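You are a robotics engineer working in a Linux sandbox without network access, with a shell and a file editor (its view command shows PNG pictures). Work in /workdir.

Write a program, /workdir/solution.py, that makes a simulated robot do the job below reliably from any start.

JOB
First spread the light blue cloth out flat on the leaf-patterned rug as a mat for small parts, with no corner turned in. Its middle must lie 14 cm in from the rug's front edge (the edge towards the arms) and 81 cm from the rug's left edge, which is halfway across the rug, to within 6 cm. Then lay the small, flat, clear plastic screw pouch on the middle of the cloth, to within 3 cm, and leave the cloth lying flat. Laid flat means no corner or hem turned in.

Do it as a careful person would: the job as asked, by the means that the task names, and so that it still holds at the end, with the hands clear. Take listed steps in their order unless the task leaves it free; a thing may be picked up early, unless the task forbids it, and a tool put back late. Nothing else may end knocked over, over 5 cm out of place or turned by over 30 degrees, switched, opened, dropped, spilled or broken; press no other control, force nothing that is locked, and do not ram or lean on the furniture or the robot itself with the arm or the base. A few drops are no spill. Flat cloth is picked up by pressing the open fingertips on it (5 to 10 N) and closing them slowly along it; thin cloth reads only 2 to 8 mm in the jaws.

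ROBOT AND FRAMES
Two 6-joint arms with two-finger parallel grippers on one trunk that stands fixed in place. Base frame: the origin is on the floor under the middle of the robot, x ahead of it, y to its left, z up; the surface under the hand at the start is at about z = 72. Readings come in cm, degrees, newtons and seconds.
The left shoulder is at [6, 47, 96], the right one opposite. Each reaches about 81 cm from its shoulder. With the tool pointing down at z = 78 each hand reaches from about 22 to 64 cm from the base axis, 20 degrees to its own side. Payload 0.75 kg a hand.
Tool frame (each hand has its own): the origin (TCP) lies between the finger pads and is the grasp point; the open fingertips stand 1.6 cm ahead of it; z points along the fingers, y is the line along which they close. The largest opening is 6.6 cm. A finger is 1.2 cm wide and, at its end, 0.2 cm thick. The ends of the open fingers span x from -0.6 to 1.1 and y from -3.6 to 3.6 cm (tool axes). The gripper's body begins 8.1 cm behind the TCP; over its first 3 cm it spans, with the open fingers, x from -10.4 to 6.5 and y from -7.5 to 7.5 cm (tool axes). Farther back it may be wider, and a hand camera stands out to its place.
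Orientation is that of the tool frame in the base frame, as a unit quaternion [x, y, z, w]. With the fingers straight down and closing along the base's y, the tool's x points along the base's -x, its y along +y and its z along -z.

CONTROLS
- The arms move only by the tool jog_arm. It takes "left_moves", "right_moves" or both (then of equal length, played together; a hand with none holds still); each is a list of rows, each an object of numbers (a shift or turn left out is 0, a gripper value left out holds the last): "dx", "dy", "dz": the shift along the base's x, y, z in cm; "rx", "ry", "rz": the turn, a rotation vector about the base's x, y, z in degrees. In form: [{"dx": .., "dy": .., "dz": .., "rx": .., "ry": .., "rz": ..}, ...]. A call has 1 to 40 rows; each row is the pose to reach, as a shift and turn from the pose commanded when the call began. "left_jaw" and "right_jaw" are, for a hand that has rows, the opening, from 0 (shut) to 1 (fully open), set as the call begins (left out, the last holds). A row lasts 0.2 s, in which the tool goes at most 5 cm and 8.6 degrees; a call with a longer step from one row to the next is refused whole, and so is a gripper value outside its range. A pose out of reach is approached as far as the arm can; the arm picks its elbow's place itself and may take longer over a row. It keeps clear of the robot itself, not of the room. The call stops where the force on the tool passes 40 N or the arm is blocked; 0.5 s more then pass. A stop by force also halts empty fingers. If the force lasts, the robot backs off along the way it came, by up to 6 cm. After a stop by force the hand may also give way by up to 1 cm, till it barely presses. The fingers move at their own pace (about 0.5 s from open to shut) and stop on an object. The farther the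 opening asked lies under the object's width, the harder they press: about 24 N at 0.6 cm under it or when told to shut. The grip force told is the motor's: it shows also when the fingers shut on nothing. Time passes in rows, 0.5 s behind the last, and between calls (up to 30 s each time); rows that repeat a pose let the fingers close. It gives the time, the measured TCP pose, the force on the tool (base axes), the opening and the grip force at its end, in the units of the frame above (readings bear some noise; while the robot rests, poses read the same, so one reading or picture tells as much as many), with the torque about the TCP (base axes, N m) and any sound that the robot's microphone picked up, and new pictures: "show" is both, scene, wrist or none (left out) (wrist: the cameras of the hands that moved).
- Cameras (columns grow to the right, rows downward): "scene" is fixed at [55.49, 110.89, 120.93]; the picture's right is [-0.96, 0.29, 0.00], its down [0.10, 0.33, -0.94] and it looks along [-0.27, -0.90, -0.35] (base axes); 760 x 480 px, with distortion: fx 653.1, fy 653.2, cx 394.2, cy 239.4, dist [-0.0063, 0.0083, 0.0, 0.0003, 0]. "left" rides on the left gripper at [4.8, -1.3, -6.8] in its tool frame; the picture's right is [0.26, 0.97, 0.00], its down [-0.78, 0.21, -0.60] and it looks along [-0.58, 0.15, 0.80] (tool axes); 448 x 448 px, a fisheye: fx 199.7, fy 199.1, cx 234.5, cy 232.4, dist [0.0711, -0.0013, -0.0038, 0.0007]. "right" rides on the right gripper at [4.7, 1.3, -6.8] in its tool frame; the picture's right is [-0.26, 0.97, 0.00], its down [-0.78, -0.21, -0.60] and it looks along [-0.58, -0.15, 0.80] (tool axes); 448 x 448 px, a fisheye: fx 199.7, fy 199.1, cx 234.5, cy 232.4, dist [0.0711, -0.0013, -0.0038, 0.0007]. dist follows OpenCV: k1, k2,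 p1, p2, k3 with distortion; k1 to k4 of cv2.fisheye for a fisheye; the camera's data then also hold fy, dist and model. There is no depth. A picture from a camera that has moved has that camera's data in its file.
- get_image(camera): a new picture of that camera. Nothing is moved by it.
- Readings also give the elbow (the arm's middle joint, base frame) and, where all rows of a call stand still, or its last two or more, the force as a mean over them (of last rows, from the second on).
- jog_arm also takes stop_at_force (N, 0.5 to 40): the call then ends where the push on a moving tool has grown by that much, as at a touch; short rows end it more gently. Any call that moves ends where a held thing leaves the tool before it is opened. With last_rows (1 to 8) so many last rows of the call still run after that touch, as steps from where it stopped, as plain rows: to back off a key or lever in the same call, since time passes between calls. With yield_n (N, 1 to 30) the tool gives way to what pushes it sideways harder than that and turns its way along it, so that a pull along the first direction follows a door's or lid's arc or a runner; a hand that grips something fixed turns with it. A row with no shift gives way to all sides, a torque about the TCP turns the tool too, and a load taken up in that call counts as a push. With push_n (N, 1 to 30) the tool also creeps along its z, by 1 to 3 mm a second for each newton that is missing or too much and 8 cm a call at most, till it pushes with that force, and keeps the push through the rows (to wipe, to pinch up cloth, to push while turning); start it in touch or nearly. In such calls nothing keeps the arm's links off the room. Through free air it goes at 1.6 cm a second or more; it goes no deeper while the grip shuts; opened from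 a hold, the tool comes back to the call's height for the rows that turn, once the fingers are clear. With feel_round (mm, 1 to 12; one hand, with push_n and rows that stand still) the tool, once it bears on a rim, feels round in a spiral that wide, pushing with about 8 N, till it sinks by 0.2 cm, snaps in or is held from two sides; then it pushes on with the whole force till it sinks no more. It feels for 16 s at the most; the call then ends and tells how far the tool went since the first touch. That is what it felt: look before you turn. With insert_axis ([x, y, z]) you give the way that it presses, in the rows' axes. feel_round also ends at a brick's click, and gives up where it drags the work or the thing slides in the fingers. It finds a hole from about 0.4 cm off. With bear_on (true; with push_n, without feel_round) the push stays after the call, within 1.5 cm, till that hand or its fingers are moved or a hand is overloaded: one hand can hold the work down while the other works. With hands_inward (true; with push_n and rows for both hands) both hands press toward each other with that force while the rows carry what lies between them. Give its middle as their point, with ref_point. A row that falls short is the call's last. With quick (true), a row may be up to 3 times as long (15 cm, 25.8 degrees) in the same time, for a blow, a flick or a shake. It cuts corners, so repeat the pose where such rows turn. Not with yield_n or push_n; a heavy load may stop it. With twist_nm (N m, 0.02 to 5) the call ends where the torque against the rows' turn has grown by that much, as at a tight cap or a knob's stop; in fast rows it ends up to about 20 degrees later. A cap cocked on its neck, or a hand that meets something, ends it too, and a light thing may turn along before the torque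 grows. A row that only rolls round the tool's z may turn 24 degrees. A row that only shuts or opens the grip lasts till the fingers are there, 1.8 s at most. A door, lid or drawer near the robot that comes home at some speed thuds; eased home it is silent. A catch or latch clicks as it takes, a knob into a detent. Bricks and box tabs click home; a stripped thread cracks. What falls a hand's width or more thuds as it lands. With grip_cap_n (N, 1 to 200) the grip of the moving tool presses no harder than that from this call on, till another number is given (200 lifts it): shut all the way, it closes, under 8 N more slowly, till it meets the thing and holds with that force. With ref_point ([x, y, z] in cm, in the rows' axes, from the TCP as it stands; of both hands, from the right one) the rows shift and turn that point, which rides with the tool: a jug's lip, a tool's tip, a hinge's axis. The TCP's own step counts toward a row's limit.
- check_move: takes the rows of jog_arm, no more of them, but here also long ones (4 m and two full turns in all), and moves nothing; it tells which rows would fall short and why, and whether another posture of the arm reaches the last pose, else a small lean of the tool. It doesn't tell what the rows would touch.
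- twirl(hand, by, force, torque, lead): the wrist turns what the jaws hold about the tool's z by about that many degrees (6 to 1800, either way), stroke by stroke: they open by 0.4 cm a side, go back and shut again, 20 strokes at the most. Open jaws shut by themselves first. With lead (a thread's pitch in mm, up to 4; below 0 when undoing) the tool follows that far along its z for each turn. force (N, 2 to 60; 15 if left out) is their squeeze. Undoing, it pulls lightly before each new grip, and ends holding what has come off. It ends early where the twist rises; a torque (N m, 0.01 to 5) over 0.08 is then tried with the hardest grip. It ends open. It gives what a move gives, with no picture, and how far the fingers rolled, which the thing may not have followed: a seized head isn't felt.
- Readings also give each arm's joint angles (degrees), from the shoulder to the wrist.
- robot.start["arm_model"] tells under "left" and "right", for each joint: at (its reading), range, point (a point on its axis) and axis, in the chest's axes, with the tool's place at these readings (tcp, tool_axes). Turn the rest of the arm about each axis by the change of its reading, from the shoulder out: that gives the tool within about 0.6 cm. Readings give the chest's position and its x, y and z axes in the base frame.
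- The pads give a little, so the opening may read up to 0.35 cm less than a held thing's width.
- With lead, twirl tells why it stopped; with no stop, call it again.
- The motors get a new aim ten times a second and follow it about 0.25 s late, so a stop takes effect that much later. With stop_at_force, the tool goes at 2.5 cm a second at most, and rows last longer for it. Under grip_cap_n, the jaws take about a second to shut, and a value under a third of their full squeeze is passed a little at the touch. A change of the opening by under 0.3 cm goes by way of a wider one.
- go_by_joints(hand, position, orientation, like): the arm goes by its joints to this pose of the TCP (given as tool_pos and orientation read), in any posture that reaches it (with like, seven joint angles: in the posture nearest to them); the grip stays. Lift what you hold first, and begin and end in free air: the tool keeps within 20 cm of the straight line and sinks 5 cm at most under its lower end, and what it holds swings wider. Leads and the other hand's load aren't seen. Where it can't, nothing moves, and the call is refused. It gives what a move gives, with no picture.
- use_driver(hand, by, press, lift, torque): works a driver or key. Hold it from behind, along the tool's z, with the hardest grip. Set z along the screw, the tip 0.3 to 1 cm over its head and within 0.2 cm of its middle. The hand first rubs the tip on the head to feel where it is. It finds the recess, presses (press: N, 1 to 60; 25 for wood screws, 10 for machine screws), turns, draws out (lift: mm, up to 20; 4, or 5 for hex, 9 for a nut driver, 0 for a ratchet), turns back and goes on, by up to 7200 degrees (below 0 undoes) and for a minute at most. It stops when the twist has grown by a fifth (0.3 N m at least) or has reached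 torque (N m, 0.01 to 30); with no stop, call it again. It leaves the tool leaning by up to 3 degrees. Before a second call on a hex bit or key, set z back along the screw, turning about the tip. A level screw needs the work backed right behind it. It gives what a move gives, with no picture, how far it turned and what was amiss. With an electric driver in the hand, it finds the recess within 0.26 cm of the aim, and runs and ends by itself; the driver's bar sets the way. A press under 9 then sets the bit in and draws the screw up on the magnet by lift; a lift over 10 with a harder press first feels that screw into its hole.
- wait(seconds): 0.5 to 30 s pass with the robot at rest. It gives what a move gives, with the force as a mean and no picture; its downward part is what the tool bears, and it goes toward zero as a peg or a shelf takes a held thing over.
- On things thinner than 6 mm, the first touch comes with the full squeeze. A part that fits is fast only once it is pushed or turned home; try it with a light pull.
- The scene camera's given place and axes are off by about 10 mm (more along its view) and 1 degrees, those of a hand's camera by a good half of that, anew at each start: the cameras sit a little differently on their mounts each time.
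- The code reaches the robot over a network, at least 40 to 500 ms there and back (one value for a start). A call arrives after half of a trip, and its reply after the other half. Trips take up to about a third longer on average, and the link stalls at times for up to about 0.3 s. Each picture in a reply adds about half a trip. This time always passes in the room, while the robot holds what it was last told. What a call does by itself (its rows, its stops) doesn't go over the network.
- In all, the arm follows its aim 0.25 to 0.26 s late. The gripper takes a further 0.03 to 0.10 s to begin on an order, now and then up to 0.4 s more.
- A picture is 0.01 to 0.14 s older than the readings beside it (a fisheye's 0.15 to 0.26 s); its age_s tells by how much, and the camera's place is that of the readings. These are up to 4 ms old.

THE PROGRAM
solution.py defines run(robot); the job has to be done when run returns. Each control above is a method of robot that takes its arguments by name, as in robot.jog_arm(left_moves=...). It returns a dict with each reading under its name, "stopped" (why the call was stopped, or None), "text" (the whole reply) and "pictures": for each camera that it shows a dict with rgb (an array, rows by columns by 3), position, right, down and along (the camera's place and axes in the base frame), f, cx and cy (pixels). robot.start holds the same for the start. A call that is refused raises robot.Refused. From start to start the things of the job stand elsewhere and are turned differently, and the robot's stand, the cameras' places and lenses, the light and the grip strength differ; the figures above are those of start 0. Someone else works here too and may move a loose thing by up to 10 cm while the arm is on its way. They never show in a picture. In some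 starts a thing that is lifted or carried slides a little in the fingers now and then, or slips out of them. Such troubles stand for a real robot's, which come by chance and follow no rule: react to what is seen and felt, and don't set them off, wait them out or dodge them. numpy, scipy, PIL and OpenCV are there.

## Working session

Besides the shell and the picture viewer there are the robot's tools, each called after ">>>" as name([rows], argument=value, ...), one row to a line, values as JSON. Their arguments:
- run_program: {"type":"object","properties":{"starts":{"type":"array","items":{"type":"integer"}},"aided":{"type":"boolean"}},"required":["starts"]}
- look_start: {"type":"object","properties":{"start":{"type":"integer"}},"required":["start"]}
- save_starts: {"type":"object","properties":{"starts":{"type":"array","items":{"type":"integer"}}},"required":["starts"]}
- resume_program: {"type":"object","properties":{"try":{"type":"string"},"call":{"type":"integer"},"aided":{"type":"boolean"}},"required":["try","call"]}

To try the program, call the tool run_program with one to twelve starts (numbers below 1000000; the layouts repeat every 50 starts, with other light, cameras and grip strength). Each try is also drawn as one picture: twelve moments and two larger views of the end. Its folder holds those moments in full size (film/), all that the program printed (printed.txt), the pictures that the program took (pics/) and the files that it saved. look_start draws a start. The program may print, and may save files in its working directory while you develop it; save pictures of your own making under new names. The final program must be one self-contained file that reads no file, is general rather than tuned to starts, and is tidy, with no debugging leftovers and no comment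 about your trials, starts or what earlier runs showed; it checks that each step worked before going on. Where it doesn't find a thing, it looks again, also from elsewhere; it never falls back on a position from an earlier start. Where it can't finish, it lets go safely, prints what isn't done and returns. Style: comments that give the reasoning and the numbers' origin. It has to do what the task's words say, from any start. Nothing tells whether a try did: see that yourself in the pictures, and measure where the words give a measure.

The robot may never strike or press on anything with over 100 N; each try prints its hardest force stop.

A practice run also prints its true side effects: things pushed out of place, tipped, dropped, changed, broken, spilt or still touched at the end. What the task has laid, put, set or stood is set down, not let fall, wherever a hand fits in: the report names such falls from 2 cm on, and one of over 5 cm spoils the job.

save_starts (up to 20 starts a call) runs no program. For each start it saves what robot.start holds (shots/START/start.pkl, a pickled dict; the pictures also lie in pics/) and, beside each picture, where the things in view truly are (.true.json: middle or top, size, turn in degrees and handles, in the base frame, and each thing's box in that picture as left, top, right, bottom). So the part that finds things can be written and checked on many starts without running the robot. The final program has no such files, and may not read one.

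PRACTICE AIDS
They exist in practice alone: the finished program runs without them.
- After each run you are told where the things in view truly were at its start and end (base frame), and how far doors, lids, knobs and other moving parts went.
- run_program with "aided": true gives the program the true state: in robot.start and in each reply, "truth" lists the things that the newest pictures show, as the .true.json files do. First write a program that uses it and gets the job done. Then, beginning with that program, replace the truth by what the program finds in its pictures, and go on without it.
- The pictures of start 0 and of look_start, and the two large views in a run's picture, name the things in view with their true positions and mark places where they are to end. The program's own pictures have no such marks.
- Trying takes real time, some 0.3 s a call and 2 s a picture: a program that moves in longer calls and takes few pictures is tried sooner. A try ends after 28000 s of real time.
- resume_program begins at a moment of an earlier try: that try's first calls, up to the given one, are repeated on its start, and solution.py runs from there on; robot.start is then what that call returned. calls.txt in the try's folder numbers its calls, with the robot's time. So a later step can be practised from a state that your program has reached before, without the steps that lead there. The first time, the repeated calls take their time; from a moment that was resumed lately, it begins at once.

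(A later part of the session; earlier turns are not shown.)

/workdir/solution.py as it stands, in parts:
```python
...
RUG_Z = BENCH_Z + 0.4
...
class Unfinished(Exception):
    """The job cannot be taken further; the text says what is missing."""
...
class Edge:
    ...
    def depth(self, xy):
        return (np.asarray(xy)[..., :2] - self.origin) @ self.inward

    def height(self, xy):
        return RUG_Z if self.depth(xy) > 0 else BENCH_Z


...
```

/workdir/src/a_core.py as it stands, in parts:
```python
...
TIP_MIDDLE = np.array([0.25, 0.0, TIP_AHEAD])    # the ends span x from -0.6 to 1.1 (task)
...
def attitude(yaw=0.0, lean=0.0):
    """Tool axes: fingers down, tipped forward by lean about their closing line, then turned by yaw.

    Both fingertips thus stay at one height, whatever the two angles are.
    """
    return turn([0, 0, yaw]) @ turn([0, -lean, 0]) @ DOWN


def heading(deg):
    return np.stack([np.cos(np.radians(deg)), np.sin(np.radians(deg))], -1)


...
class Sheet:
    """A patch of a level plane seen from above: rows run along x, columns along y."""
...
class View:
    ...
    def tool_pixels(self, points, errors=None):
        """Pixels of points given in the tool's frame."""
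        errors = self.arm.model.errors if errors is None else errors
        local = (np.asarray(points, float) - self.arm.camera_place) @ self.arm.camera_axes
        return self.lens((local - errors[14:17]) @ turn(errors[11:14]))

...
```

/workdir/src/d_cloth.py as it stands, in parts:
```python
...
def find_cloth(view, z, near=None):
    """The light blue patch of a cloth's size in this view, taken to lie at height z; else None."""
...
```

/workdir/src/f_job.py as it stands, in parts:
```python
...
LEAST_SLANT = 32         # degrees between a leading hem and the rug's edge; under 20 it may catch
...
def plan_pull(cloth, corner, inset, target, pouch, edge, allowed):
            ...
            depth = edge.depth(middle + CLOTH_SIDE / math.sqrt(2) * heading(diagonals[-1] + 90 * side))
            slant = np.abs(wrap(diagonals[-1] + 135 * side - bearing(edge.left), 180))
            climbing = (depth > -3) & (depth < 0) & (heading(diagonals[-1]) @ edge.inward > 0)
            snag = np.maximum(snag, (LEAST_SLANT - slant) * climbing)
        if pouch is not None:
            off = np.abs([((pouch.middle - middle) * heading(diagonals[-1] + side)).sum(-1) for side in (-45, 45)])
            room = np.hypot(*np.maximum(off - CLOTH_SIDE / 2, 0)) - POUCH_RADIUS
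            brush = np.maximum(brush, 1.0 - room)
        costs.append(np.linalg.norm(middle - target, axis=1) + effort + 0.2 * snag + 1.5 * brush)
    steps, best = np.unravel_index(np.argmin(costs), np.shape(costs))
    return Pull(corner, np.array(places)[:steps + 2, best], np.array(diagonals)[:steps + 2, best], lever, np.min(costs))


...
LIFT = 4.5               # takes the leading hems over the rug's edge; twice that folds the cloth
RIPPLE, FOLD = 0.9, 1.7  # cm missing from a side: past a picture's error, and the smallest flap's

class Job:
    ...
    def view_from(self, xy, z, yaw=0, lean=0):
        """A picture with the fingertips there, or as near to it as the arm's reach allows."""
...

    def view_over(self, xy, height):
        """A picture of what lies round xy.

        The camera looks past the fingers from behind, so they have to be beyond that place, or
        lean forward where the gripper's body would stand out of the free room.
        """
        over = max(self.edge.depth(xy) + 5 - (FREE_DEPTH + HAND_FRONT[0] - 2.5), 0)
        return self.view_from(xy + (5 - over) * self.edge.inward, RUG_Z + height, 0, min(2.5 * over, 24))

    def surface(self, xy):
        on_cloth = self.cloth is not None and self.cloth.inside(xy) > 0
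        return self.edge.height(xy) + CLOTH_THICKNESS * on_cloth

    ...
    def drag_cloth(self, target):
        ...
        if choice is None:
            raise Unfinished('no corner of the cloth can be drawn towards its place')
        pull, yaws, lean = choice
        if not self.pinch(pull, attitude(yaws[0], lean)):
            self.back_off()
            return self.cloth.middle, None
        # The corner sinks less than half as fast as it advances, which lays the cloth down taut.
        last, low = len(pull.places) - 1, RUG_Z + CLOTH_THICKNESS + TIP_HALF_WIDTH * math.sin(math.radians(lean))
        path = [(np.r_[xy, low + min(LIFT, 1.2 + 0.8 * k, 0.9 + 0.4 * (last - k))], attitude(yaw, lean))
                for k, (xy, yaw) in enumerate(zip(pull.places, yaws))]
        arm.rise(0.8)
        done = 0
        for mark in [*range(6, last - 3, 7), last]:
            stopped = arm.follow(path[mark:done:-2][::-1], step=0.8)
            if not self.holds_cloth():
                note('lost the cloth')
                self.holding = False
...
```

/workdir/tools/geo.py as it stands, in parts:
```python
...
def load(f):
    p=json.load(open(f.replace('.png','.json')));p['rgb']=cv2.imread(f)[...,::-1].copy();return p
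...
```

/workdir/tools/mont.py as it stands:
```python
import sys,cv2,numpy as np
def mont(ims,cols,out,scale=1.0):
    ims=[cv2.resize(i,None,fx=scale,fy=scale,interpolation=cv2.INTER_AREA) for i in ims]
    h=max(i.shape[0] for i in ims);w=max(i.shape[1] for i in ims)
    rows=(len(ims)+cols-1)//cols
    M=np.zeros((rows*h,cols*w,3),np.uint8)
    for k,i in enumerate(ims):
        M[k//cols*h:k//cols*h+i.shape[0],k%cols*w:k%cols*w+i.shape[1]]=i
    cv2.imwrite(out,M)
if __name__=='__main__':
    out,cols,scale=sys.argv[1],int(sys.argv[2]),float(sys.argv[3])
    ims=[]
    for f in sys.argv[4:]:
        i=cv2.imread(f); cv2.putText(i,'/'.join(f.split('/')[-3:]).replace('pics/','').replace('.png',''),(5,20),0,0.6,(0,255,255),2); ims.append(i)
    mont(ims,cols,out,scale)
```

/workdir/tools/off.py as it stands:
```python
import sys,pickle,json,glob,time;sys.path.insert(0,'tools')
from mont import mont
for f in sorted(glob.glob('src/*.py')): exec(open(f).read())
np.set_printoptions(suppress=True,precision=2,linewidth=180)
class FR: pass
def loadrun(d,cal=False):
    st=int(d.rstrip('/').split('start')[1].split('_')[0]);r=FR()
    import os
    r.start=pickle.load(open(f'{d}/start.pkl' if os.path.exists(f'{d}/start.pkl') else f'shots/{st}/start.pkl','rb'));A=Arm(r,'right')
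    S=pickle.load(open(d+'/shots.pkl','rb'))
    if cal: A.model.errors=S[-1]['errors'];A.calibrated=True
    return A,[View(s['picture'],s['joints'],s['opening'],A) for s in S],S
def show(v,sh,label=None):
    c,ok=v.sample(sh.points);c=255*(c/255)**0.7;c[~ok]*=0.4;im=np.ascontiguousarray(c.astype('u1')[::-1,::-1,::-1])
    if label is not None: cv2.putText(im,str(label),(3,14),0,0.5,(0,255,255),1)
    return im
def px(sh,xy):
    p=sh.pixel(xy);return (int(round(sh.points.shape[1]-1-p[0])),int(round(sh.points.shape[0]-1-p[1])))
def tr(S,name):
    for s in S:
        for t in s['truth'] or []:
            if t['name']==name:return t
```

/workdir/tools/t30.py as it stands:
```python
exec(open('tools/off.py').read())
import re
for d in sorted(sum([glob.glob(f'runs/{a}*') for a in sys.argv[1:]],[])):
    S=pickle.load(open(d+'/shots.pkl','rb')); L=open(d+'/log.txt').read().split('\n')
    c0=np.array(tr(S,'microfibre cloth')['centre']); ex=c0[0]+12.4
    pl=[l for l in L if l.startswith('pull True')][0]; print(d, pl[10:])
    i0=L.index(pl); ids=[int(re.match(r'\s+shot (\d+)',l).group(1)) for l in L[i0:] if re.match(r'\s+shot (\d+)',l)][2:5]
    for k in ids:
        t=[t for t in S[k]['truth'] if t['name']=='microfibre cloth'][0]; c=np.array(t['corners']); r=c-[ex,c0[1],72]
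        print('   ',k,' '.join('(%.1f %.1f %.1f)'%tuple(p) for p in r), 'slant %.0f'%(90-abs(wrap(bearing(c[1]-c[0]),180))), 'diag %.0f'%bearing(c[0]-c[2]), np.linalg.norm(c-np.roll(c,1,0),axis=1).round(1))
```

```bash
cd /workdir && sed -i "s/l.startswith('pull True')/l.startswith(('pull True','drag'))/" tools/t30.py && python3 tools/t30.py 017 016; grep -vE "^    " runs/013_start39/log.txt | head; ls runs | grep 013
```

```text
runs/016_start1 [ 50.17 -26.75] 2.5 30 [ 72.27 -35.5 ] [-43.5  -35.66] [-33.5  -25.66] 33.25
    12 (0.5 -5.8 5.0) (-3.5 5.8 0.1) (-17.8 2.2 0.1) (-11.2 -11.0 0.2) slant 19 diag -24 [13.7 13.2 14.7 14.8]
    13 (6.8 -5.3 6.2) (1.4 5.3 0.5) (-12.2 -0.4 0.1) (-3.0 -11.8 0.2) slant 27 diag -14 [13.2 13.2 14.8 14.6]
    14 (12.1 -10.0 6.2) (8.7 1.5 0.5) (-5.6 -1.5 0.1) (0.9 -14.6 0.6) slant 16 diag -26 [13.3 13.3 14.6 14.6]
runs/016_start12 [ 45.14 -35.33] 2.5 31 [ 68.24 -44.09] [-41.87 -34.52] [-31.87 -24.52] 33.25
    12 (0.5 -5.4 5.1) (-3.8 6.0 0.1) (-18.0 2.1 0.1) (-10.9 -10.8 0.2) slant 21 diag -22 [13.5 13.2 14.7 14.7]
    13 (6.9 -4.9 6.1) (0.4 5.3 0.5) (-12.5 -1.7 0.1) (-2.4 -12.3 0.2) slant 33 diag -9 [13.3 13.3 14.7 14.6]
    14 (12.1 -9.8 6.0) (7.7 1.6 0.5) (-6.3 -2.7 0.1) (1.2 -15.3 0.6) slant 21 diag -21 [13.3 13.4 14.7 14.7]
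runs/016_start13 [ 49.46 -24.11] 3.0 31 [ 71.39 -33.86] [-40.44 -37.94] [-30.44 -27.94] 33.25
    13 (0.7 -5.4 5.4) (-3.6 5.8 0.1) (-17.8 1.8 0.1) (-10.5 -11.0 0.2) slant 21 diag -21 [13.6 13.1 14.8 14.7]
    14 (6.7 -5.1 6.4) (1.4 5.2 0.5) (-12.2 -0.4 0.1) (-3.0 -11.8 0.2) slant 27 diag -14 [13.3 13.  14.7 14.6]
    15 (11.6 -10.5 6.3) (8.7 0.8 0.5) (-5.8 -1.3 0.1) (0.1 -14.7 0.6) slant 14 diag -28 [13.5 13.  14.7 14.6]
runs/016_start4 [ 49.13 -30.06] 2.2 31 [ 72.27 -38.73] [-41.66 -34.31] [-31.66 -24.31] 33.25
    12 (1.2 -5.2 5.4) (-3.3 6.4 0.1) (-17.3 1.9 0.1) (-10.1 -10.9 0.2) slant 21 diag -21 [13.7 13.5 14.7 14.7]
    13 (7.5 -4.7 6.2) (1.0 6.0 0.5) (-11.8 -1.2 0.1) (-2.0 -12.1 0.2) slant 31 diag -10 [13.5 13.8 14.7 14.7]
    14 (12.8 -9.7 6.0) (8.4 2.2 0.5) (-5.6 -2.2 0.1) (1.7 -14.9 0.6) slant 20 diag -22 [13.4 13.8 14.7 14.7]
runs/016_start6 [ 44.18 -24.89] 2.2 32 [ 68.08 -34.22] [-41.72 -34.82] [-31.72 -24.82] 33.25
    12 (0.6 -6.2 4.9) (-3.2 5.4 0.1) (-17.5 1.9 0.1) (-10.4 -11.1 0.2) slant 18 diag -24 [12.9 13.1 14.7 14.8]
    13 (7.1 -5.4 6.2) (0.8 4.9 0.5) (-12.0 -2.1 0.1) (-1.4 -12.2 0.1) slant 31 diag -10 [12.5 13.4 14.6 14.6]
    14 (12.3 -10.4 6.1) (8.2 1.0 0.5) (-5.8 -3.1 0.1) (2.3 -15.3 0.6) slant 20 diag -22 [12.4 13.3 14.6 14.7]
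runs/016_start7 [ 45.21 -29.67] 2.2 32 [ 69.27 -38.6 ] [-40.74 -33.84] [-30.74 -23.84] 38.0
    12 (0.4 -6.3 5.0) (-2.9 5.8 0.1) (-17.3 2.6 0.1) (-11.1 -10.7 0.2) slant 15 diag -27 [13.2 13.5 14.8 14.7]
    13 (6.9 -5.9 6.0) (1.6 5.5 0.5) (-11.8 -0.5 0.1) (-2.7 -11.9 0.2) slant 25 diag -16 [12.7 13.7 14.7 14.6]
    14 (12.1 -10.5 6.0) (9.0 1.6 0.5) (-5.3 -1.5 0.1) (1.2 -14.6 0.6) slant 14 diag -27 [12.8 13.6 14.6 14.6]
runs/017_start0 [ 49.65 -30.1 ] 2.8 31 [ 72.69 -39.03] [-42.3  -34.95] [-32.3  -24.95] 38.0
    12 (0.8 -5.8 4.9) (-3.1 5.8 0.1) (-17.4 2.3 0.1) (-11.0 -10.9 0.2) slant 19 diag -24 [13.7 13.1 14.7 14.7]
    13 (7.3 -5.5 6.0) (1.8 5.2 0.5) (-11.7 -0.7 0.1) (-2.5 -12.0 0.2) slant 27 diag -14 [13.1 13.2 14.7 14.6]
    14 (12.5 -10.3 5.8) (9.1 1.4 0.5) (-5.3 -1.5 0.1) (1.0 -14.7 0.6) slant 16 diag -26 [13.4 13.3 14.7 14.6]
runs/017_start1 [ 50.11 -26.84] 3.0 30 [ 72.17 -35.7 ] [-43.8  -35.96] [-33.8  -25.96] 38.0
    12 (0.5 -6.1 4.1) (-3.4 6.0 0.1) (-17.7 2.2 0.1) (-11.6 -11.2 0.2) slant 18 diag -25 [13.7 13.3 14.8 14.7]
    13 (7.0 -5.4 5.3) (-0.6 5.0 0.9) (-12.0 -0.5 0.1) (-3.3 -12.3 0.2) slant 36 diag -14 [13.4 13.6 12.7 14.7]
    14 (12.3 -10.2 5.1) (5.8 1.4 0.8) (-4.9 -0.7 0.1) (0.2 -14.5 0.5) slant 29 diag -29 [13.6 14.  10.9 14.7]
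runs/017_start10 [ 44.43 -24.36] 2.6 32 [ 67.04 -34.88] [-40.61 -38.65] [-30.61 -28.65] 38.0
    12 (0.2 -6.7 4.2) (-3.1 6.0 0.1) (-17.4 2.6 0.1) (-11.8 -11.0 0.2) slant 15 diag -28 [13.4 13.7 14.7 14.7]
    13 (6.8 -5.8 5.2) (-0.8 5.4 1.8) (-11.7 0.3 0.1) (-3.6 -12.0 0.2) slant 34 diag -18 [13.1 14.  12.2 14.7]
    14 (11.3 -11.5 5.3) (5.9 1.1 1.0) (-4.9 -0.3 0.1) (-0.9 -14.4 0.5) slant 23 diag -35 [13.4 14.4 10.9 14.7]
runs/017_start14 [ 44.59 -29.05] 2.7 32 [ 67.22 -39.54] [-40.55 -38.59] [-30.55 -28.59] 28.5
    12 (0.7 -5.5 5.6) (-3.0 6.2 0.1) (-17.3 2.8 0.1) (-10.5 -10.2 0.2) slant 18 diag -25 [13.3 13.4 14.7 14.7]
    13 (7.0 -5.3 6.4) (1.4 5.6 0.5) (-12.0 -0.3 0.1) (-2.6 -11.4 0.2) slant 27 diag -15 [13.  13.6 14.6 14.5]
    14 (11.6 -10.8 6.3) (8.8 1.2 0.5) (-5.7 -1.3 0.1) (0.5 -14.5 0.6) slant 13 diag -29 [13.  13.6 14.7 14.6]
runs/017_start15 [ 45.3 -25.2] 2.0 32 [ 68.08 -33.48] [-41.61 -36.82] [-31.61 -26.82] 38.0
    12 (0.6 -5.7 4.7) (-3.8 5.8 0.1) (-18.0 1.8 0.1) (-11.1 -11.2 0.2) slant 21 diag -22 [13.7 13.1 14.8 14.7]
    13 (7.0 -2.5 6.0) (-1.2 6.6 0.3) (-12.7 -2.6 0.1) (-1.1 -11.5 0.2) slant 42 diag 0 [13.4 13.5 14.7 14.6]
    14 (11.8 -8.0 6.0) (6.7 3.2 0.5) (-7.0 -1.9 0.1) (1.2 -14.0 0.6) slant 24 diag -18 [13.3 13.5 14.6 14.6]
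runs/017_start16 [ 49.77 -35.93] 2.2 31 [ 72.76 -44.99] [-42.62 -35.27] [-32.62 -25.27] 38.0
    12 (0.2 -5.4 5.2) (-3.9 6.0 0.1) (-18.1 2.2 0.1) (-11.2 -10.7 0.2) slant 20 diag -23 [13.5 13.1 14.7 14.6]
    13 (6.6 -4.9 6.3) (0.5 5.4 0.5) (-12.6 -1.2 0.1) (-2.8 -12.0 0.2) slant 31 diag -11 [13.3 13.3 14.7 14.6]
    14 (12.0 -9.8 6.1) (8.0 1.6 0.5) (-6.2 -2.3 0.1) (0.9 -15.0 0.6) slant 19 diag -22 [13.4 13.3 14.7 14.6]
runs/017_start21 [ 50.2 -34.7] 2.8 32 [ 72.73 -45.39] [-41.06 -39.1 ] [-31.06 -29.1 ] 38.0
    12 (0.2 -5.2 6.1) (-2.6 6.5 0.1) (-16.8 2.5 0.1) (-10.3 -10.6 0.2) slant 13 diag -24 [13.2 13.4 14.8 14.6]
    13 (6.2 -5.2 6.8) (1.5 6.1 0.5) (-11.7 -0.4 0.1) (-2.6 -11.9 0.2) slant 23 diag -15 [12.9 13.8 14.7 14.7]
    14 (11.0 -10.4 6.7) (8.8 1.6 0.5) (-5.6 -1.3 0.1) (0.4 -14.6 0.6) slant 10 diag -29 [12.9 13.7 14.7 14.6]
runs/017_start32 [ 48.93 -24.45] 2.7 30 [ 71.41 -32.18] [-40.88 -33.04] [-30.88 -23.04] 38.0
    12 (0.6 -6.0 4.5) (-3.4 5.8 0.1) (-17.7 2.2 0.1) (-10.8 -10.8 0.2) slant 19 diag -24 [13.1 13.2 14.7 14.7]
    13 (7.0 -5.7 5.6) (0.6 5.1 0.5) (-12.3 -1.8 0.1) (-2.0 -12.2 0.2) slant 31 diag -11 [12.3 13.6 14.6 14.6]
    14 (12.2 -10.6 5.5) (7.9 1.5 0.5) (-6.1 -2.9 0.1) (1.8 -15.1 0.6) slant 20 diag -23 [12.3 13.8 14.7 14.5]
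runs/017_start8 [ 44.3  -34.71] 2.2 31 [ 67.47 -43.31] [-41.47 -34.12] [-31.47 -24.12] 28.5
    12 (0.8 -5.5 5.5) (-3.1 5.7 0.1) (-17.4 2.5 0.1) (-10.6 -10.5 0.2) slant 19 diag -24 [13.5 13.  14.7 14.7]
    13 (7.0 -5.0 6.1) (1.5 5.4 0.5) (-12.1 -0.3 0.1) (-2.8 -11.6 0.2) slant 28 diag -14 [13.2 13.  14.8 14.6]
    14 (12.3 -10.1 5.9) (8.8 1.5 0.5) (-5.6 -1.4 0.1) (0.9 -14.5 0.6) slant 17 diag -26 [13.3 13.3 14.7 14.6]
runs/017_start9 [ 44.49 -35.2 ] 2.2 31 [ 67.56 -44.07] [-42.13 -34.79] [-32.13 -24.79] 33.25
    12 (0.7 -5.7 4.8) (-3.2 5.8 0.1) (-17.5 2.6 0.1) (-11.1 -10.6 0.2) slant 19 diag -25 [13.6 13.  14.7 14.7]
    13 (7.2 -5.4 5.4) (1.3 5.4 0.5) (-12.1 -0.6 0.1) (-3.0 -12.1 0.2) slant 29 diag -14 [13.3 13.2 14.7 14.7]
    14 (12.3 -10.2 5.3) (8.5 1.5 0.5) (-5.8 -1.6 0.1) (0.6 -14.8 0.6) slant 18 diag -25 [13.4 13.2 14.6 14.7]
cal 2 20 0.1288960466902695 [ 0.   -0.03 -0.09  4.47 -1.44 -3.49 -0.37  0.58 -0.   -0.    0.01 -0.2  -0.05  0.27 -0.05  0.46  0.42]
ends [47.09487760618481, -114.92127906766848]
goal [ 69.08 -32.94]
SEEN True [ 42.13 -22.16] 217.5 [14.24 14.38 14.24 14.48]
drag [ 49.77 -28.7 ] 2.7558725046756045 31 [ 73.07 -36.93] [-40.57 -33.22] [-30.57 -23.22] 33.25
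corner shift [0.18 0.06]
holds [0.34 0.35 0.36 0.34 0.35 0.37]
holds [0.33 0.37 0.36 0.33 0.35 0.36]
holds [0.31 0.38 0.41 0.36 0.36 0.4 ]
SEEN True [ 66.34 -33.49] 220.0 [14.42 14.61 14.42 14.61]
013_start12
013_start13
013_start19
013_start26
013_start3
013_start39
```

```bash
cd /workdir && cat > tools/t31.py <<'EOF'
exec(open('tools/off.py').read())
ims=[]
for d,ks in (('runs/017_start9',[17,18,20]),('runs/017_start1',[19,21,-7])):
    A,V,S=loadrun(d,True)
    for k in ks:
        v=V[k]; C=find_cloth(v,72.6); print(d,k,v.place,None if C is None else (C.middle,C.area,C.whole,C.shortfall))
        t=[t for t in S[k]['truth'] if t['name']=='microfibre cloth'][0]; m=np.array(t['centre'][:2])
        ims.append(show(v,Sheet(m-20,m+20,72.6,0.1),f'{d[5:]}:{k}')[:400,:400])
mont(ims,3,'view/p.png')
EOF
python3 tools/t31.py; grep -A22 "^pull True" runs/017_start1/log.txt | grep " t=" | sed -n 8,16p | cut -c1-170
```

```text
runs/017_start9 17 [ 51.94 -38.39  92.63] (array([ 60.96, -40.09]), 221.7749842643898, False, np.float64(0.28438346791925007))
runs/017_start9 18 [ 52.12 -38.76  93.06] (array([ 61.  , -40.08]), 222.58001672746468, False, np.float64(0.206898192588314))
runs/017_start9 20 [ 51.6  -25.16  94.31] (array([ 60.97, -40.13]), 223.48500894547396, False, np.float64(0.47853734667211434))
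runs/017_start1 19 [ 58.59 -38.44  96.21] (array([ 62.46, -37.87]), 199.87501163480192, True, np.float64(2.3351304090985217))
runs/017_start1 21 [ 57.16 -51.78  96.85] (array([ 56.69, -51.66]), 192.58000480649207, True, np.float64(2.4227853321691857))
runs/017_start1 -7 [ 57.42 -35.95  96.56] (array([ 61.15, -35.6 ]), 197.17998840332075, False, np.float64(2.1840102269137205))
    t=67 n=2 tips=[ 48.62 -25.    72.68] low=72.33 lean=39 roll=-0.2 yaw=-34 lag=[-0.15 -0.35  0.88] F=[-9.6 -8.2 12.3] w=2.16  
    t=69 n=2 tips=[ 48.63 -24.89  72.68] low=72.34 lean=39 roll=-0.2 yaw=-34 lag=[-0.13 -0.24  0.89] F=[-9.7 -9.2 12.4] w=1.3 {'jaw': 1.3} 
    t=70 n=2 tips=[ 48.68 -24.87  72.69] low=72.34 lean=39 roll=-0.1 yaw=-34 lag=[-0.08 -0.22  0.89] F=[-7.3 -7.3 10.8] w=0.58 {'jaw': 0.7} 
    t=71 n=2 tips=[ 48.7  -24.83  72.7 ] low=72.35 lean=39 roll=-0.1 yaw=-34 lag=[-0.06 -0.19  0.9 ] F=[-7.3 -6.9 12.3] w=0.19 {'jaw': 0.0} 
    t=72 n=2 tips=[ 48.72 -24.82  72.7 ] low=72.35 lean=39 roll=-0.1 yaw=-34 lag=[-0.04 -0.17  0.9 ] F=[-5.9 -6.8 11.4] w=0.19 {'jaw': 0.0} 
    t=74 n=7 tips=[ 48.8  -24.65  73.03] low=72.68 lean=39 roll=0.6 yaw=-34 lag=[-0.9  -0.88 -1.43] F=[ 6.3  5.8 -9.1] w=0.19  
    t=76 n=3 tips=[ 48.93 -24.48  73.46] low=73.12 lean=39 roll=0.9 yaw=-34 lag=[-0.92 -0.85 -1.47] F=[ 1.3  0.6 -8.9] w=0.19  
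    t=79 n=11 tips=[ 53.35 -25.11  76.13] low=75.80 lean=38 roll=-1.7 yaw=-15 lag=[-0.98 -0.59 -1.3 ] F=[-4.1 -0.9 -5.2] w=0.19  
    t=82 n=12 tips=[ 59.62 -25.08  77.51] low=77.17 lean=38 roll=-0.4 yaw=-8 lag=[-0.65 -0.08  0.06] F=[-14.5  -9.5   5.2] w=0.19  
```

View /workdir/view/p.png

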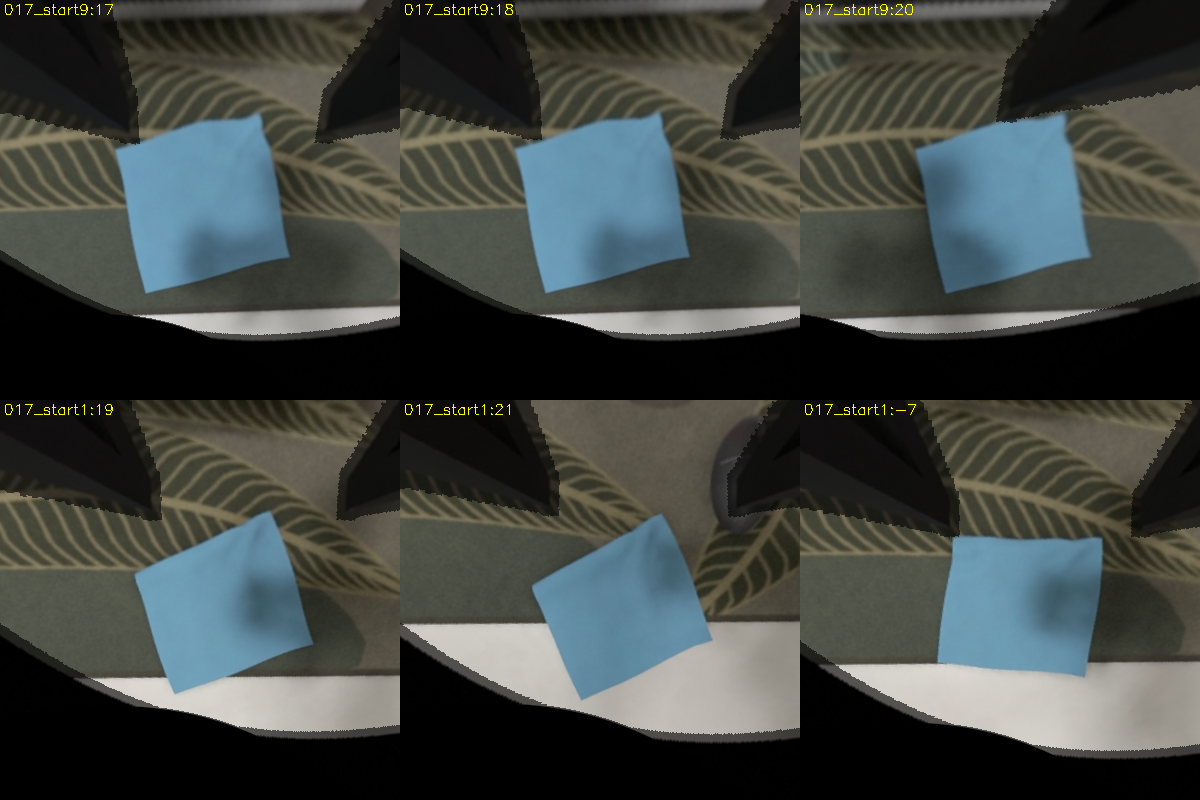

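```bash
cd /workdir && tail -32 runs/017_start9/log.txt | grep " t=" | cut -c1-150 | head -8; grep -E "^goal|^ends" runs/017_start9/log.txt; grep -n -A16 "def see_cloth" src_v1/f_job.py; cat shots/1/*scene*.true.json 2>/dev/null | head -c 100; ls shots/1 shots/1/pics; python3 - <<'EOF'
import json,glob
for f in glob.glob('/workdir/shots/0/pics/*.true.json'):
    for t in json.load(open(f)) if isinstance(json.load(open(f)),list) else json.load(open(f)).get('things',[]):
        print(f[-22:],t['name'],t.get('centre'),t.get('size'),t.get('top_z'))
EOF
```

```text
    t=83 n=16 tips=[ 67.06 -43.91  73.31] low=73.01 lean=33 roll=-0.3 yaw=-25 lag=[-0.49  0.16 -0.5 ] F=[-18.5  -4.    5.2] w=0.18  
    t=84 n=2 tips=[ 67.06 -43.97  73.01] low=72.71 lean=33 roll=-0.6 yaw=-25 lag=[-0.49  0.1  -0.4 ] F=[-17.2  -1.9   7. ] w=0.18  
    t=85 n=2 tips=[ 67.14 -44.02  72.94] low=72.64 lean=33 roll=-0.5 yaw=-25 lag=[-0.42  0.06 -0.07] F=[-9.5  0.   7.1] w=0.18  
    t=86 n=2 tips=[ 67.31 -44.01  72.95] low=72.64 lean=34 roll=-0.3 yaw=-25 lag=[-0.26  0.07  0.33] F=[-11.   -1.1  11.6] w=0.18  
    t=89 n=2 tips=[ 67.31 -43.94  72.98] low=72.68 lean=33 roll=-0.4 yaw=-24 lag=[-0.25  0.13  0.37] F=[-4.3 -0.5  0.9] w=1.15 {'jaw': 1.2} 
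    t=90 n=2 tips=[ 67.3  -43.9   72.99] low=72.69 lean=33 roll=-0.3 yaw=-24 lag=[-0.26  0.16  0.38] F=[-3.9 -1.   0.1] w=2.11 {'jaw': 2.2} 
    t=92 n=2 tips=[ 67.3  -43.88  72.99] low=72.69 lean=33 roll=-0.2 yaw=-24 lag=[-0.26  0.18  0.39] F=[-5.5 -0.9  0.9] w=3.21 {'jaw': 3.2} 
    t=94 n=8 tips=[ 67.45 -43.98  73.09] low=72.79 lean=34 roll=0.3 yaw=-25 lag=[-1.15 -0.08 -2.67] F=[ 7.5  2.4 -8. ] w=3.24  
ends [40.90300302341308, -121.24518527754779]
goal [ 63.69 -39.67]
160:    def see_cloth(self, guess):
161-        """The whole cloth, seen from above; it is looked for round the guess, then farther off."""
162-        for shift in ((0, 0), (0, 0), (-3, 0), (0, 14), (0, -14), (-16, 10), (-16, -14)):
163-            xy = guess + shift
164-            # The camera looks past the fingers from behind, so they have to be beyond the cloth's
165-            # middle, or lean forward where the hand may not go that far.
166-            over = np.clip(self.edge.depth(xy) + 5 - 9, 0, None)
167-            view = self.view_from(xy + (5 - over) * self.edge.inward, RUG_Z + 16, 0, min(2.5 * over, 24),
168-                                  jaw=FULL_OPENING)
169-            cloth = find_cloth(view, self.edge.height(xy) + 0.2)
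170-            if cloth is not None:
171-                if cloth.whole:
172-                    self.cloth = cloth
173-                    rep(cloth)
174-                    return cloth
175-                guess = cloth.middle
176-        raise Unfinished('the cloth was not found')
shots/1:
pics
start.pkl

shots/1/pics:
000_left.json
000_left.png
000_left.true.json
000_right.json
000_right.png
000_right.true.json
000_scene.json
000_scene.png
000_scene.true.json
cs/000_scene.true.json microfibre cloth [42.2, -23.2, 72.1] None 72.2
cs/000_scene.true.json rug front None [60.0, 17.0] None
cs/000_scene.true.json screw bag [50.8, -50.7, 72.2] [5.6, 4.8, 0.5] None
cs/000_right.true.json microfibre cloth [42.2, -23.2, 72.1] None 72.2
cs/000_right.true.json rug front None [60.0, 17.0] None
cs/000_right.true.json screw bag [50.8, -50.7, 72.2] [5.6, 4.8, 0.5] None
ics/000_left.true.json microfibre cloth [42.2, -23.2, 72.1] None 72.2
ics/000_left.true.json rug front None [60.0, 17.0] None
ics/000_left.true.json screw bag [50.8, -50.7, 72.2] [5.6, 4.8, 0.5] None
```

```bash
cd /workdir && cat > tools/t32.py <<'EOF'
exec(open('tools/off.py').read())
A,V,S=loadrun('runs/017_start9',True); v=V[18]
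def radius(lean,h,off,side=0):
    ax=attitude(0,lean); tips=np.array([off,side,h]); tcp=tips-ax@TIP_MIDDLE
    for r in np.arange(5,25,0.25):
        P=np.c_[r*heading(np.arange(0,360,3)),np.zeros(120)]
        p=v.tool_pixels((P-tcp)@ax).round().astype(int)
        if (p<0).any() or (p>447).any() or not v.clear[p[:,1],p[:,0]].all(): return r
for h in (14,16,20,22):
  for lean in (0,8,16,24):
    offs=np.arange(-14,8,0.5); R=[radius(lean,h,o) for o in offs]; k=np.argmax(R)
    print(h,lean,'best off',offs[k],R[k],'formula',round(3-0.024*h*lean,1),radius(lean,h,3-0.024*h*lean), [radius(lean,h,offs[k],s) for s in (-2,2)])
EOF
python3 tools/t32.py
```

```text
14 0 best off 4.0 10.25 formula 3.0 9.5 [np.float64(9.25), np.float64(11.5)]
14 8 best off 1.5 10.25 formula 0.3 9.25 [np.float64(9.25), np.float64(11.25)]
14 16 best off -1.0 10.75 formula -2.4 9.5 [np.float64(9.5), np.float64(11.25)]
14 24 best off -3.5 11.25 formula -5.1 10.0 [np.float64(10.25), np.float64(11.75)]
16 0 best off 4.0 11.25 formula 3.0 10.5 [np.float64(10.25), np.float64(12.5)]
16 8 best off 1.5 11.25 formula -0.1 10.25 [np.float64(10.5), np.float64(11.75)]
16 16 best off -1.5 11.5 formula -3.1 10.25 [np.float64(10.5), np.float64(12.25)]
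16 24 best off -5.0 12.25 formula -6.2 11.0 [np.float64(11.0), np.float64(13.25)]
20 0 best off 4.5 13.25 formula 3.0 12.0 [np.float64(12.25), np.float64(13.75)]
20 8 best off 1.0 13.0 formula -0.8 11.75 [np.float64(12.25), np.float64(13.5)]
20 16 best off -3.0 13.25 formula -4.7 12.25 [np.float64(12.5), np.float64(14.25)]
20 24 best off -6.5 14.25 formula -8.5 13.25 [np.float64(13.5), np.float64(15.0)]
22 0 best off 4.5 14.0 formula 3.0 12.75 [np.float64(13.25), np.float64(14.75)]
22 8 best off 0.5 14.0 formula -1.2 12.5 [np.float64(12.75), np.float64(14.75)]
22 16 best off -3.5 14.5 formula -5.4 13.0 [np.float64(13.5), np.float64(15.25)]
22 24 best off -7.5 15.5 formula -9.7 14.0 [np.float64(14.75), np.float64(16.0)]
```

```bash
cd /workdir && cat > tools/t31.py <<'EOF'
exec(open('tools/off.py').read())
ims=[]
for d,ks in (('runs/017_start1',[13,14,17,19,22,23,24,25,26,27,31,33]),):
    A,V,S=loadrun(d,True)
    for k in ks:
        v=V[k]
        t=[t for t in S[k]['truth'] if t['name']=='microfibre cloth'][0]; m=np.array(t['centre'][:2]); c=np.array(t['corners'])
        sh=Sheet(m-12,m+12,72.6,0.08); im=show(v,sh,f'{d[5:]}:{k}')
        for i,p in enumerate(c): cv2.circle(im,px(sh,p[:2]+[0,-2.3]),3,(0,0,255) if i==1 else (0,255,0),1)
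        print(k,c.tolist(),t['top_z'])
        ims.append(im[:300,:300])
mont(ims,4,'view/p.png')
EOF
python3 tools/t31.py; grep -E "^pull|SEEN|lost|^pat" runs/017_start1/log.txt
```

```text
13 [[61.6, -23.6, 77.3], [54.0, -13.2, 72.9], [42.6, -18.7, 72.1], [51.3, -30.5, 72.2]] 77.4
14 [[66.9, -28.4, 77.1], [60.4, -16.8, 72.8], [49.7, -18.9, 72.1], [54.8, -32.7, 72.5]] 77.4
17 [[73.7, -33.8, 73.2], [67.6, -21.0, 73.0], [56.9, -23.1, 72.5], [60.6, -37.4, 72.6]] 73.7
19 [[71.5, -39.8, 73.3], [65.3, -26.8, 72.5], [53.4, -30.9, 72.3], [58.8, -44.6, 72.6]] 73.4
22 [[66.5, -53.1, 73.3], [59.3, -40.6, 72.5], [47.7, -45.7, 72.1], [54.3, -58.9, 72.1]] 73.4
23 [[66.6, -53.0, 73.2], [59.5, -40.5, 72.5], [48.0, -45.3, 72.1], [54.3, -58.6, 72.1]] 73.3
24 [[66.6, -52.2, 73.3], [59.2, -40.1, 72.5], [48.1, -44.8, 72.1], [54.5, -58.1, 72.1]] 73.4
25 [[66.6, -52.2, 73.3], [59.2, -40.1, 72.5], [48.1, -44.8, 72.1], [54.5, -58.1, 72.1]] 73.4
26 [[66.6, -52.2, 73.3], [59.2, -40.1, 72.5], [48.1, -44.8, 72.1], [54.5, -58.1, 72.1]] 73.4
27 [[66.7, -52.2, 73.3], [59.2, -40.1, 72.5], [48.2, -44.7, 72.1], [54.5, -58.0, 72.1]] 73.4
31 [[71.8, -22.6, 72.8], [59.8, -20.7, 72.5], [59.1, -35.5, 72.7], [72.6, -36.0, 73.4]] 73.4
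33 [[72.8, -21.9, 72.6], [60.5, -20.2, 72.5], [59.2, -34.9, 72.7], [72.7, -36.1, 73.3]] 73.3
SEEN [ 42.75 -19.78] 223 0.2 [0.76 0.78 1.1  0.22]
pull True [ 50.11 -26.84] 3.0 30 [ 72.17 -35.7 ] [-43.8  -35.96] [-33.8  -25.96] 38.0
SEEN [ 65.25 -31.41] 187 3.7 [0.84 0.5  2.73 0.29]
pat [ 72.99 -35.77] 38.0
SEEN [ 65.87 -31.64] 188 3.7 [0.95 0.19 2.93 0.28]
pull False [ 61.61 -39.82] 0.1 9 [ 58.56 -45.67] [-117.53 -117.53] [8.37 8.37] 9.5
SEEN [ 62.46 -37.87] 200 2.3 [0.94 0.3  1.41 0.44]
pull False [ 58.59 -46.64] 0.1 9 [ 55.92 -52.68] [-113.8 -113.8] [1.95 1.95] 0.0
SEEN [ 59.49 -44.87] 196 2.3 [0.68 0.28 1.48 0.31]
pull False [ 55.93 -53.78] 0.1 9 [ 53.48 -59.91] [-111.77 -111.77] [-5.98 -5.98] 0.0
SEEN [ 56.69 -51.66] 193 2.4 [0.98 0.32 1.25 0.29]
pull True [ 58.96 -42.68] 0.4 25 [ 70.96 -25.5 ] [75.8  55.22] [65.8  45.22] 38.0
lost the cloth
SEEN [ 56.9  -51.03] 186 2.9 [0.88 0.33 1.65 0.37]
pull True [ 58.99 -42.19] 0.4 24 [ 70.84 -25.6 ] [76.73 55.6 ] [66.73 45.6 ] 38.0
SEEN [ 66.09 -30.94] 191 2.6 [0.72 0.34 1.82 0.39]
pat [ 71.51 -25.33] 38.0
SEEN [ 66.65 -30.81] 196 2.0 [0.84 0.4  1.42 0.29]
pull False [ 59.37 -36.99] 0.1 9 [ 54.33 -41.26] [-139.71 -139.71] [11.41 11.41] 4.75
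```

View /workdir/view/p.png

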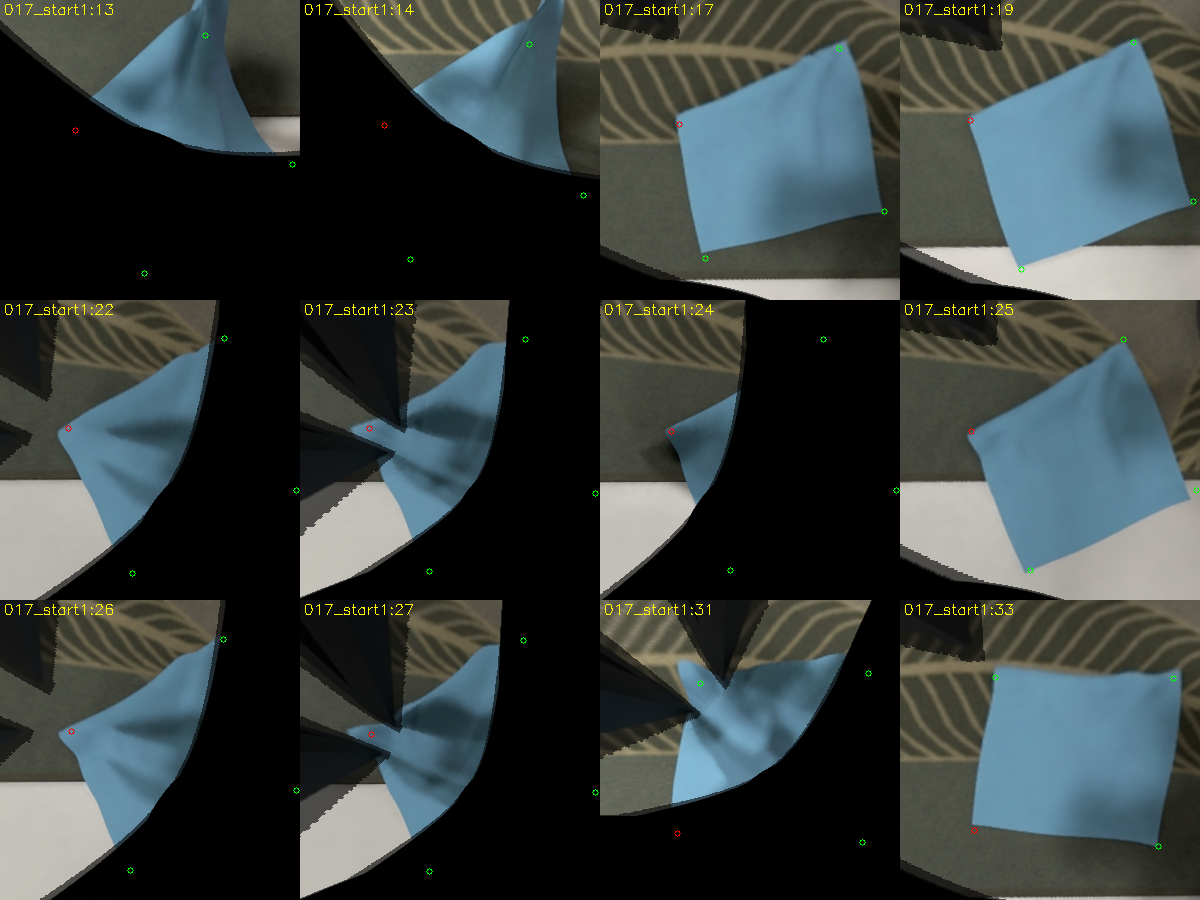

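```bash
cd /workdir && cp -r src src_v2 && python3 - <<'EOF'
import re
p='src/f_job.py'; s=open(p).read()
old=s[s.index("    def view_over(self"):s.index("    def surface(self")]
new='''    def view_over(self, xy, height):
        """A picture of what lies round xy, out to about two thirds of the fingertips' height.

        The camera sees freely from 21 degrees behind the tool's axis to the fingertips, 25 ahead
        of it, and xy is brought to the middle of that. Over the rug the hand leans, which keeps it
        within reach and short of what stands there.
        """
        lean = np.clip(1.5 * self.edge.depth(xy), 0, 22)
        stand = xy + (4.5 - 0.023 * height * lean) * self.edge.inward + 1.5 * self.edge.left
        return self.view_from(stand, RUG_Z + height, 0, lean)

'''
s=s.replace(old,new)
s=s.replace("""        for shift in ((0, 0), (0, 0), (-3, 0), (0, 14), (0, -14), (-16, 10), (-16, -14)):
            xy = guess + shift
            view = self.view_over(xy, 16)""","""        for shift in ((0, 0), (0, 0), (3, 0), (-3, 0), (0, 14), (0, -14), (-16, 10), (-16, -14)):
            xy = guess + shift
            view = self.view_over(xy, 20)""")
s=s.replace("min(LIFT, 1.2 + 0.8 * k,","min(LIFT, 1.2 + RAMP * k,").replace("RIPPLE, FOLD =","RAMP = 0.8\nSNAG = 0.2\nRIPPLE, FOLD =").replace("0.2 * snag","SNAG * snag")
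open(p,'w').write(s)
p='exp/dbg.py'; s=open(p).read()
s+='''
ONLY_DRAG = False
_pat = Job.pat_corner
def pat(self, near):
    if ONLY_DRAG: raise Unfinished('x')
    return _pat(self, near)
Job.pat_corner = pat
'''
open(p,'w').write(s)
EOF
cat > exp/v.py <<'EOF'
ONLY_DRAG = True
A_=dict(LIFT=3.5,RAMP=0.8,LEAST_SLANT=42,SNAG=0.4); B_=dict(LIFT=6.5,RAMP=1.2); C_=dict(LIFT=8,RAMP=1.5,LEAST_SLANT=42,SNAG=0.4)
VARIANTS={1:A_,10:A_,32:A_,2:A_, 5:B_,11:B_,17:B_,18:B_, 20:C_,22:C_,24:C_,25:C_}
EOF
cat src/*.py exp/dbg.py exp/v.py > solution.py; python3 -c "import solution"
```

```text
(no output)
```

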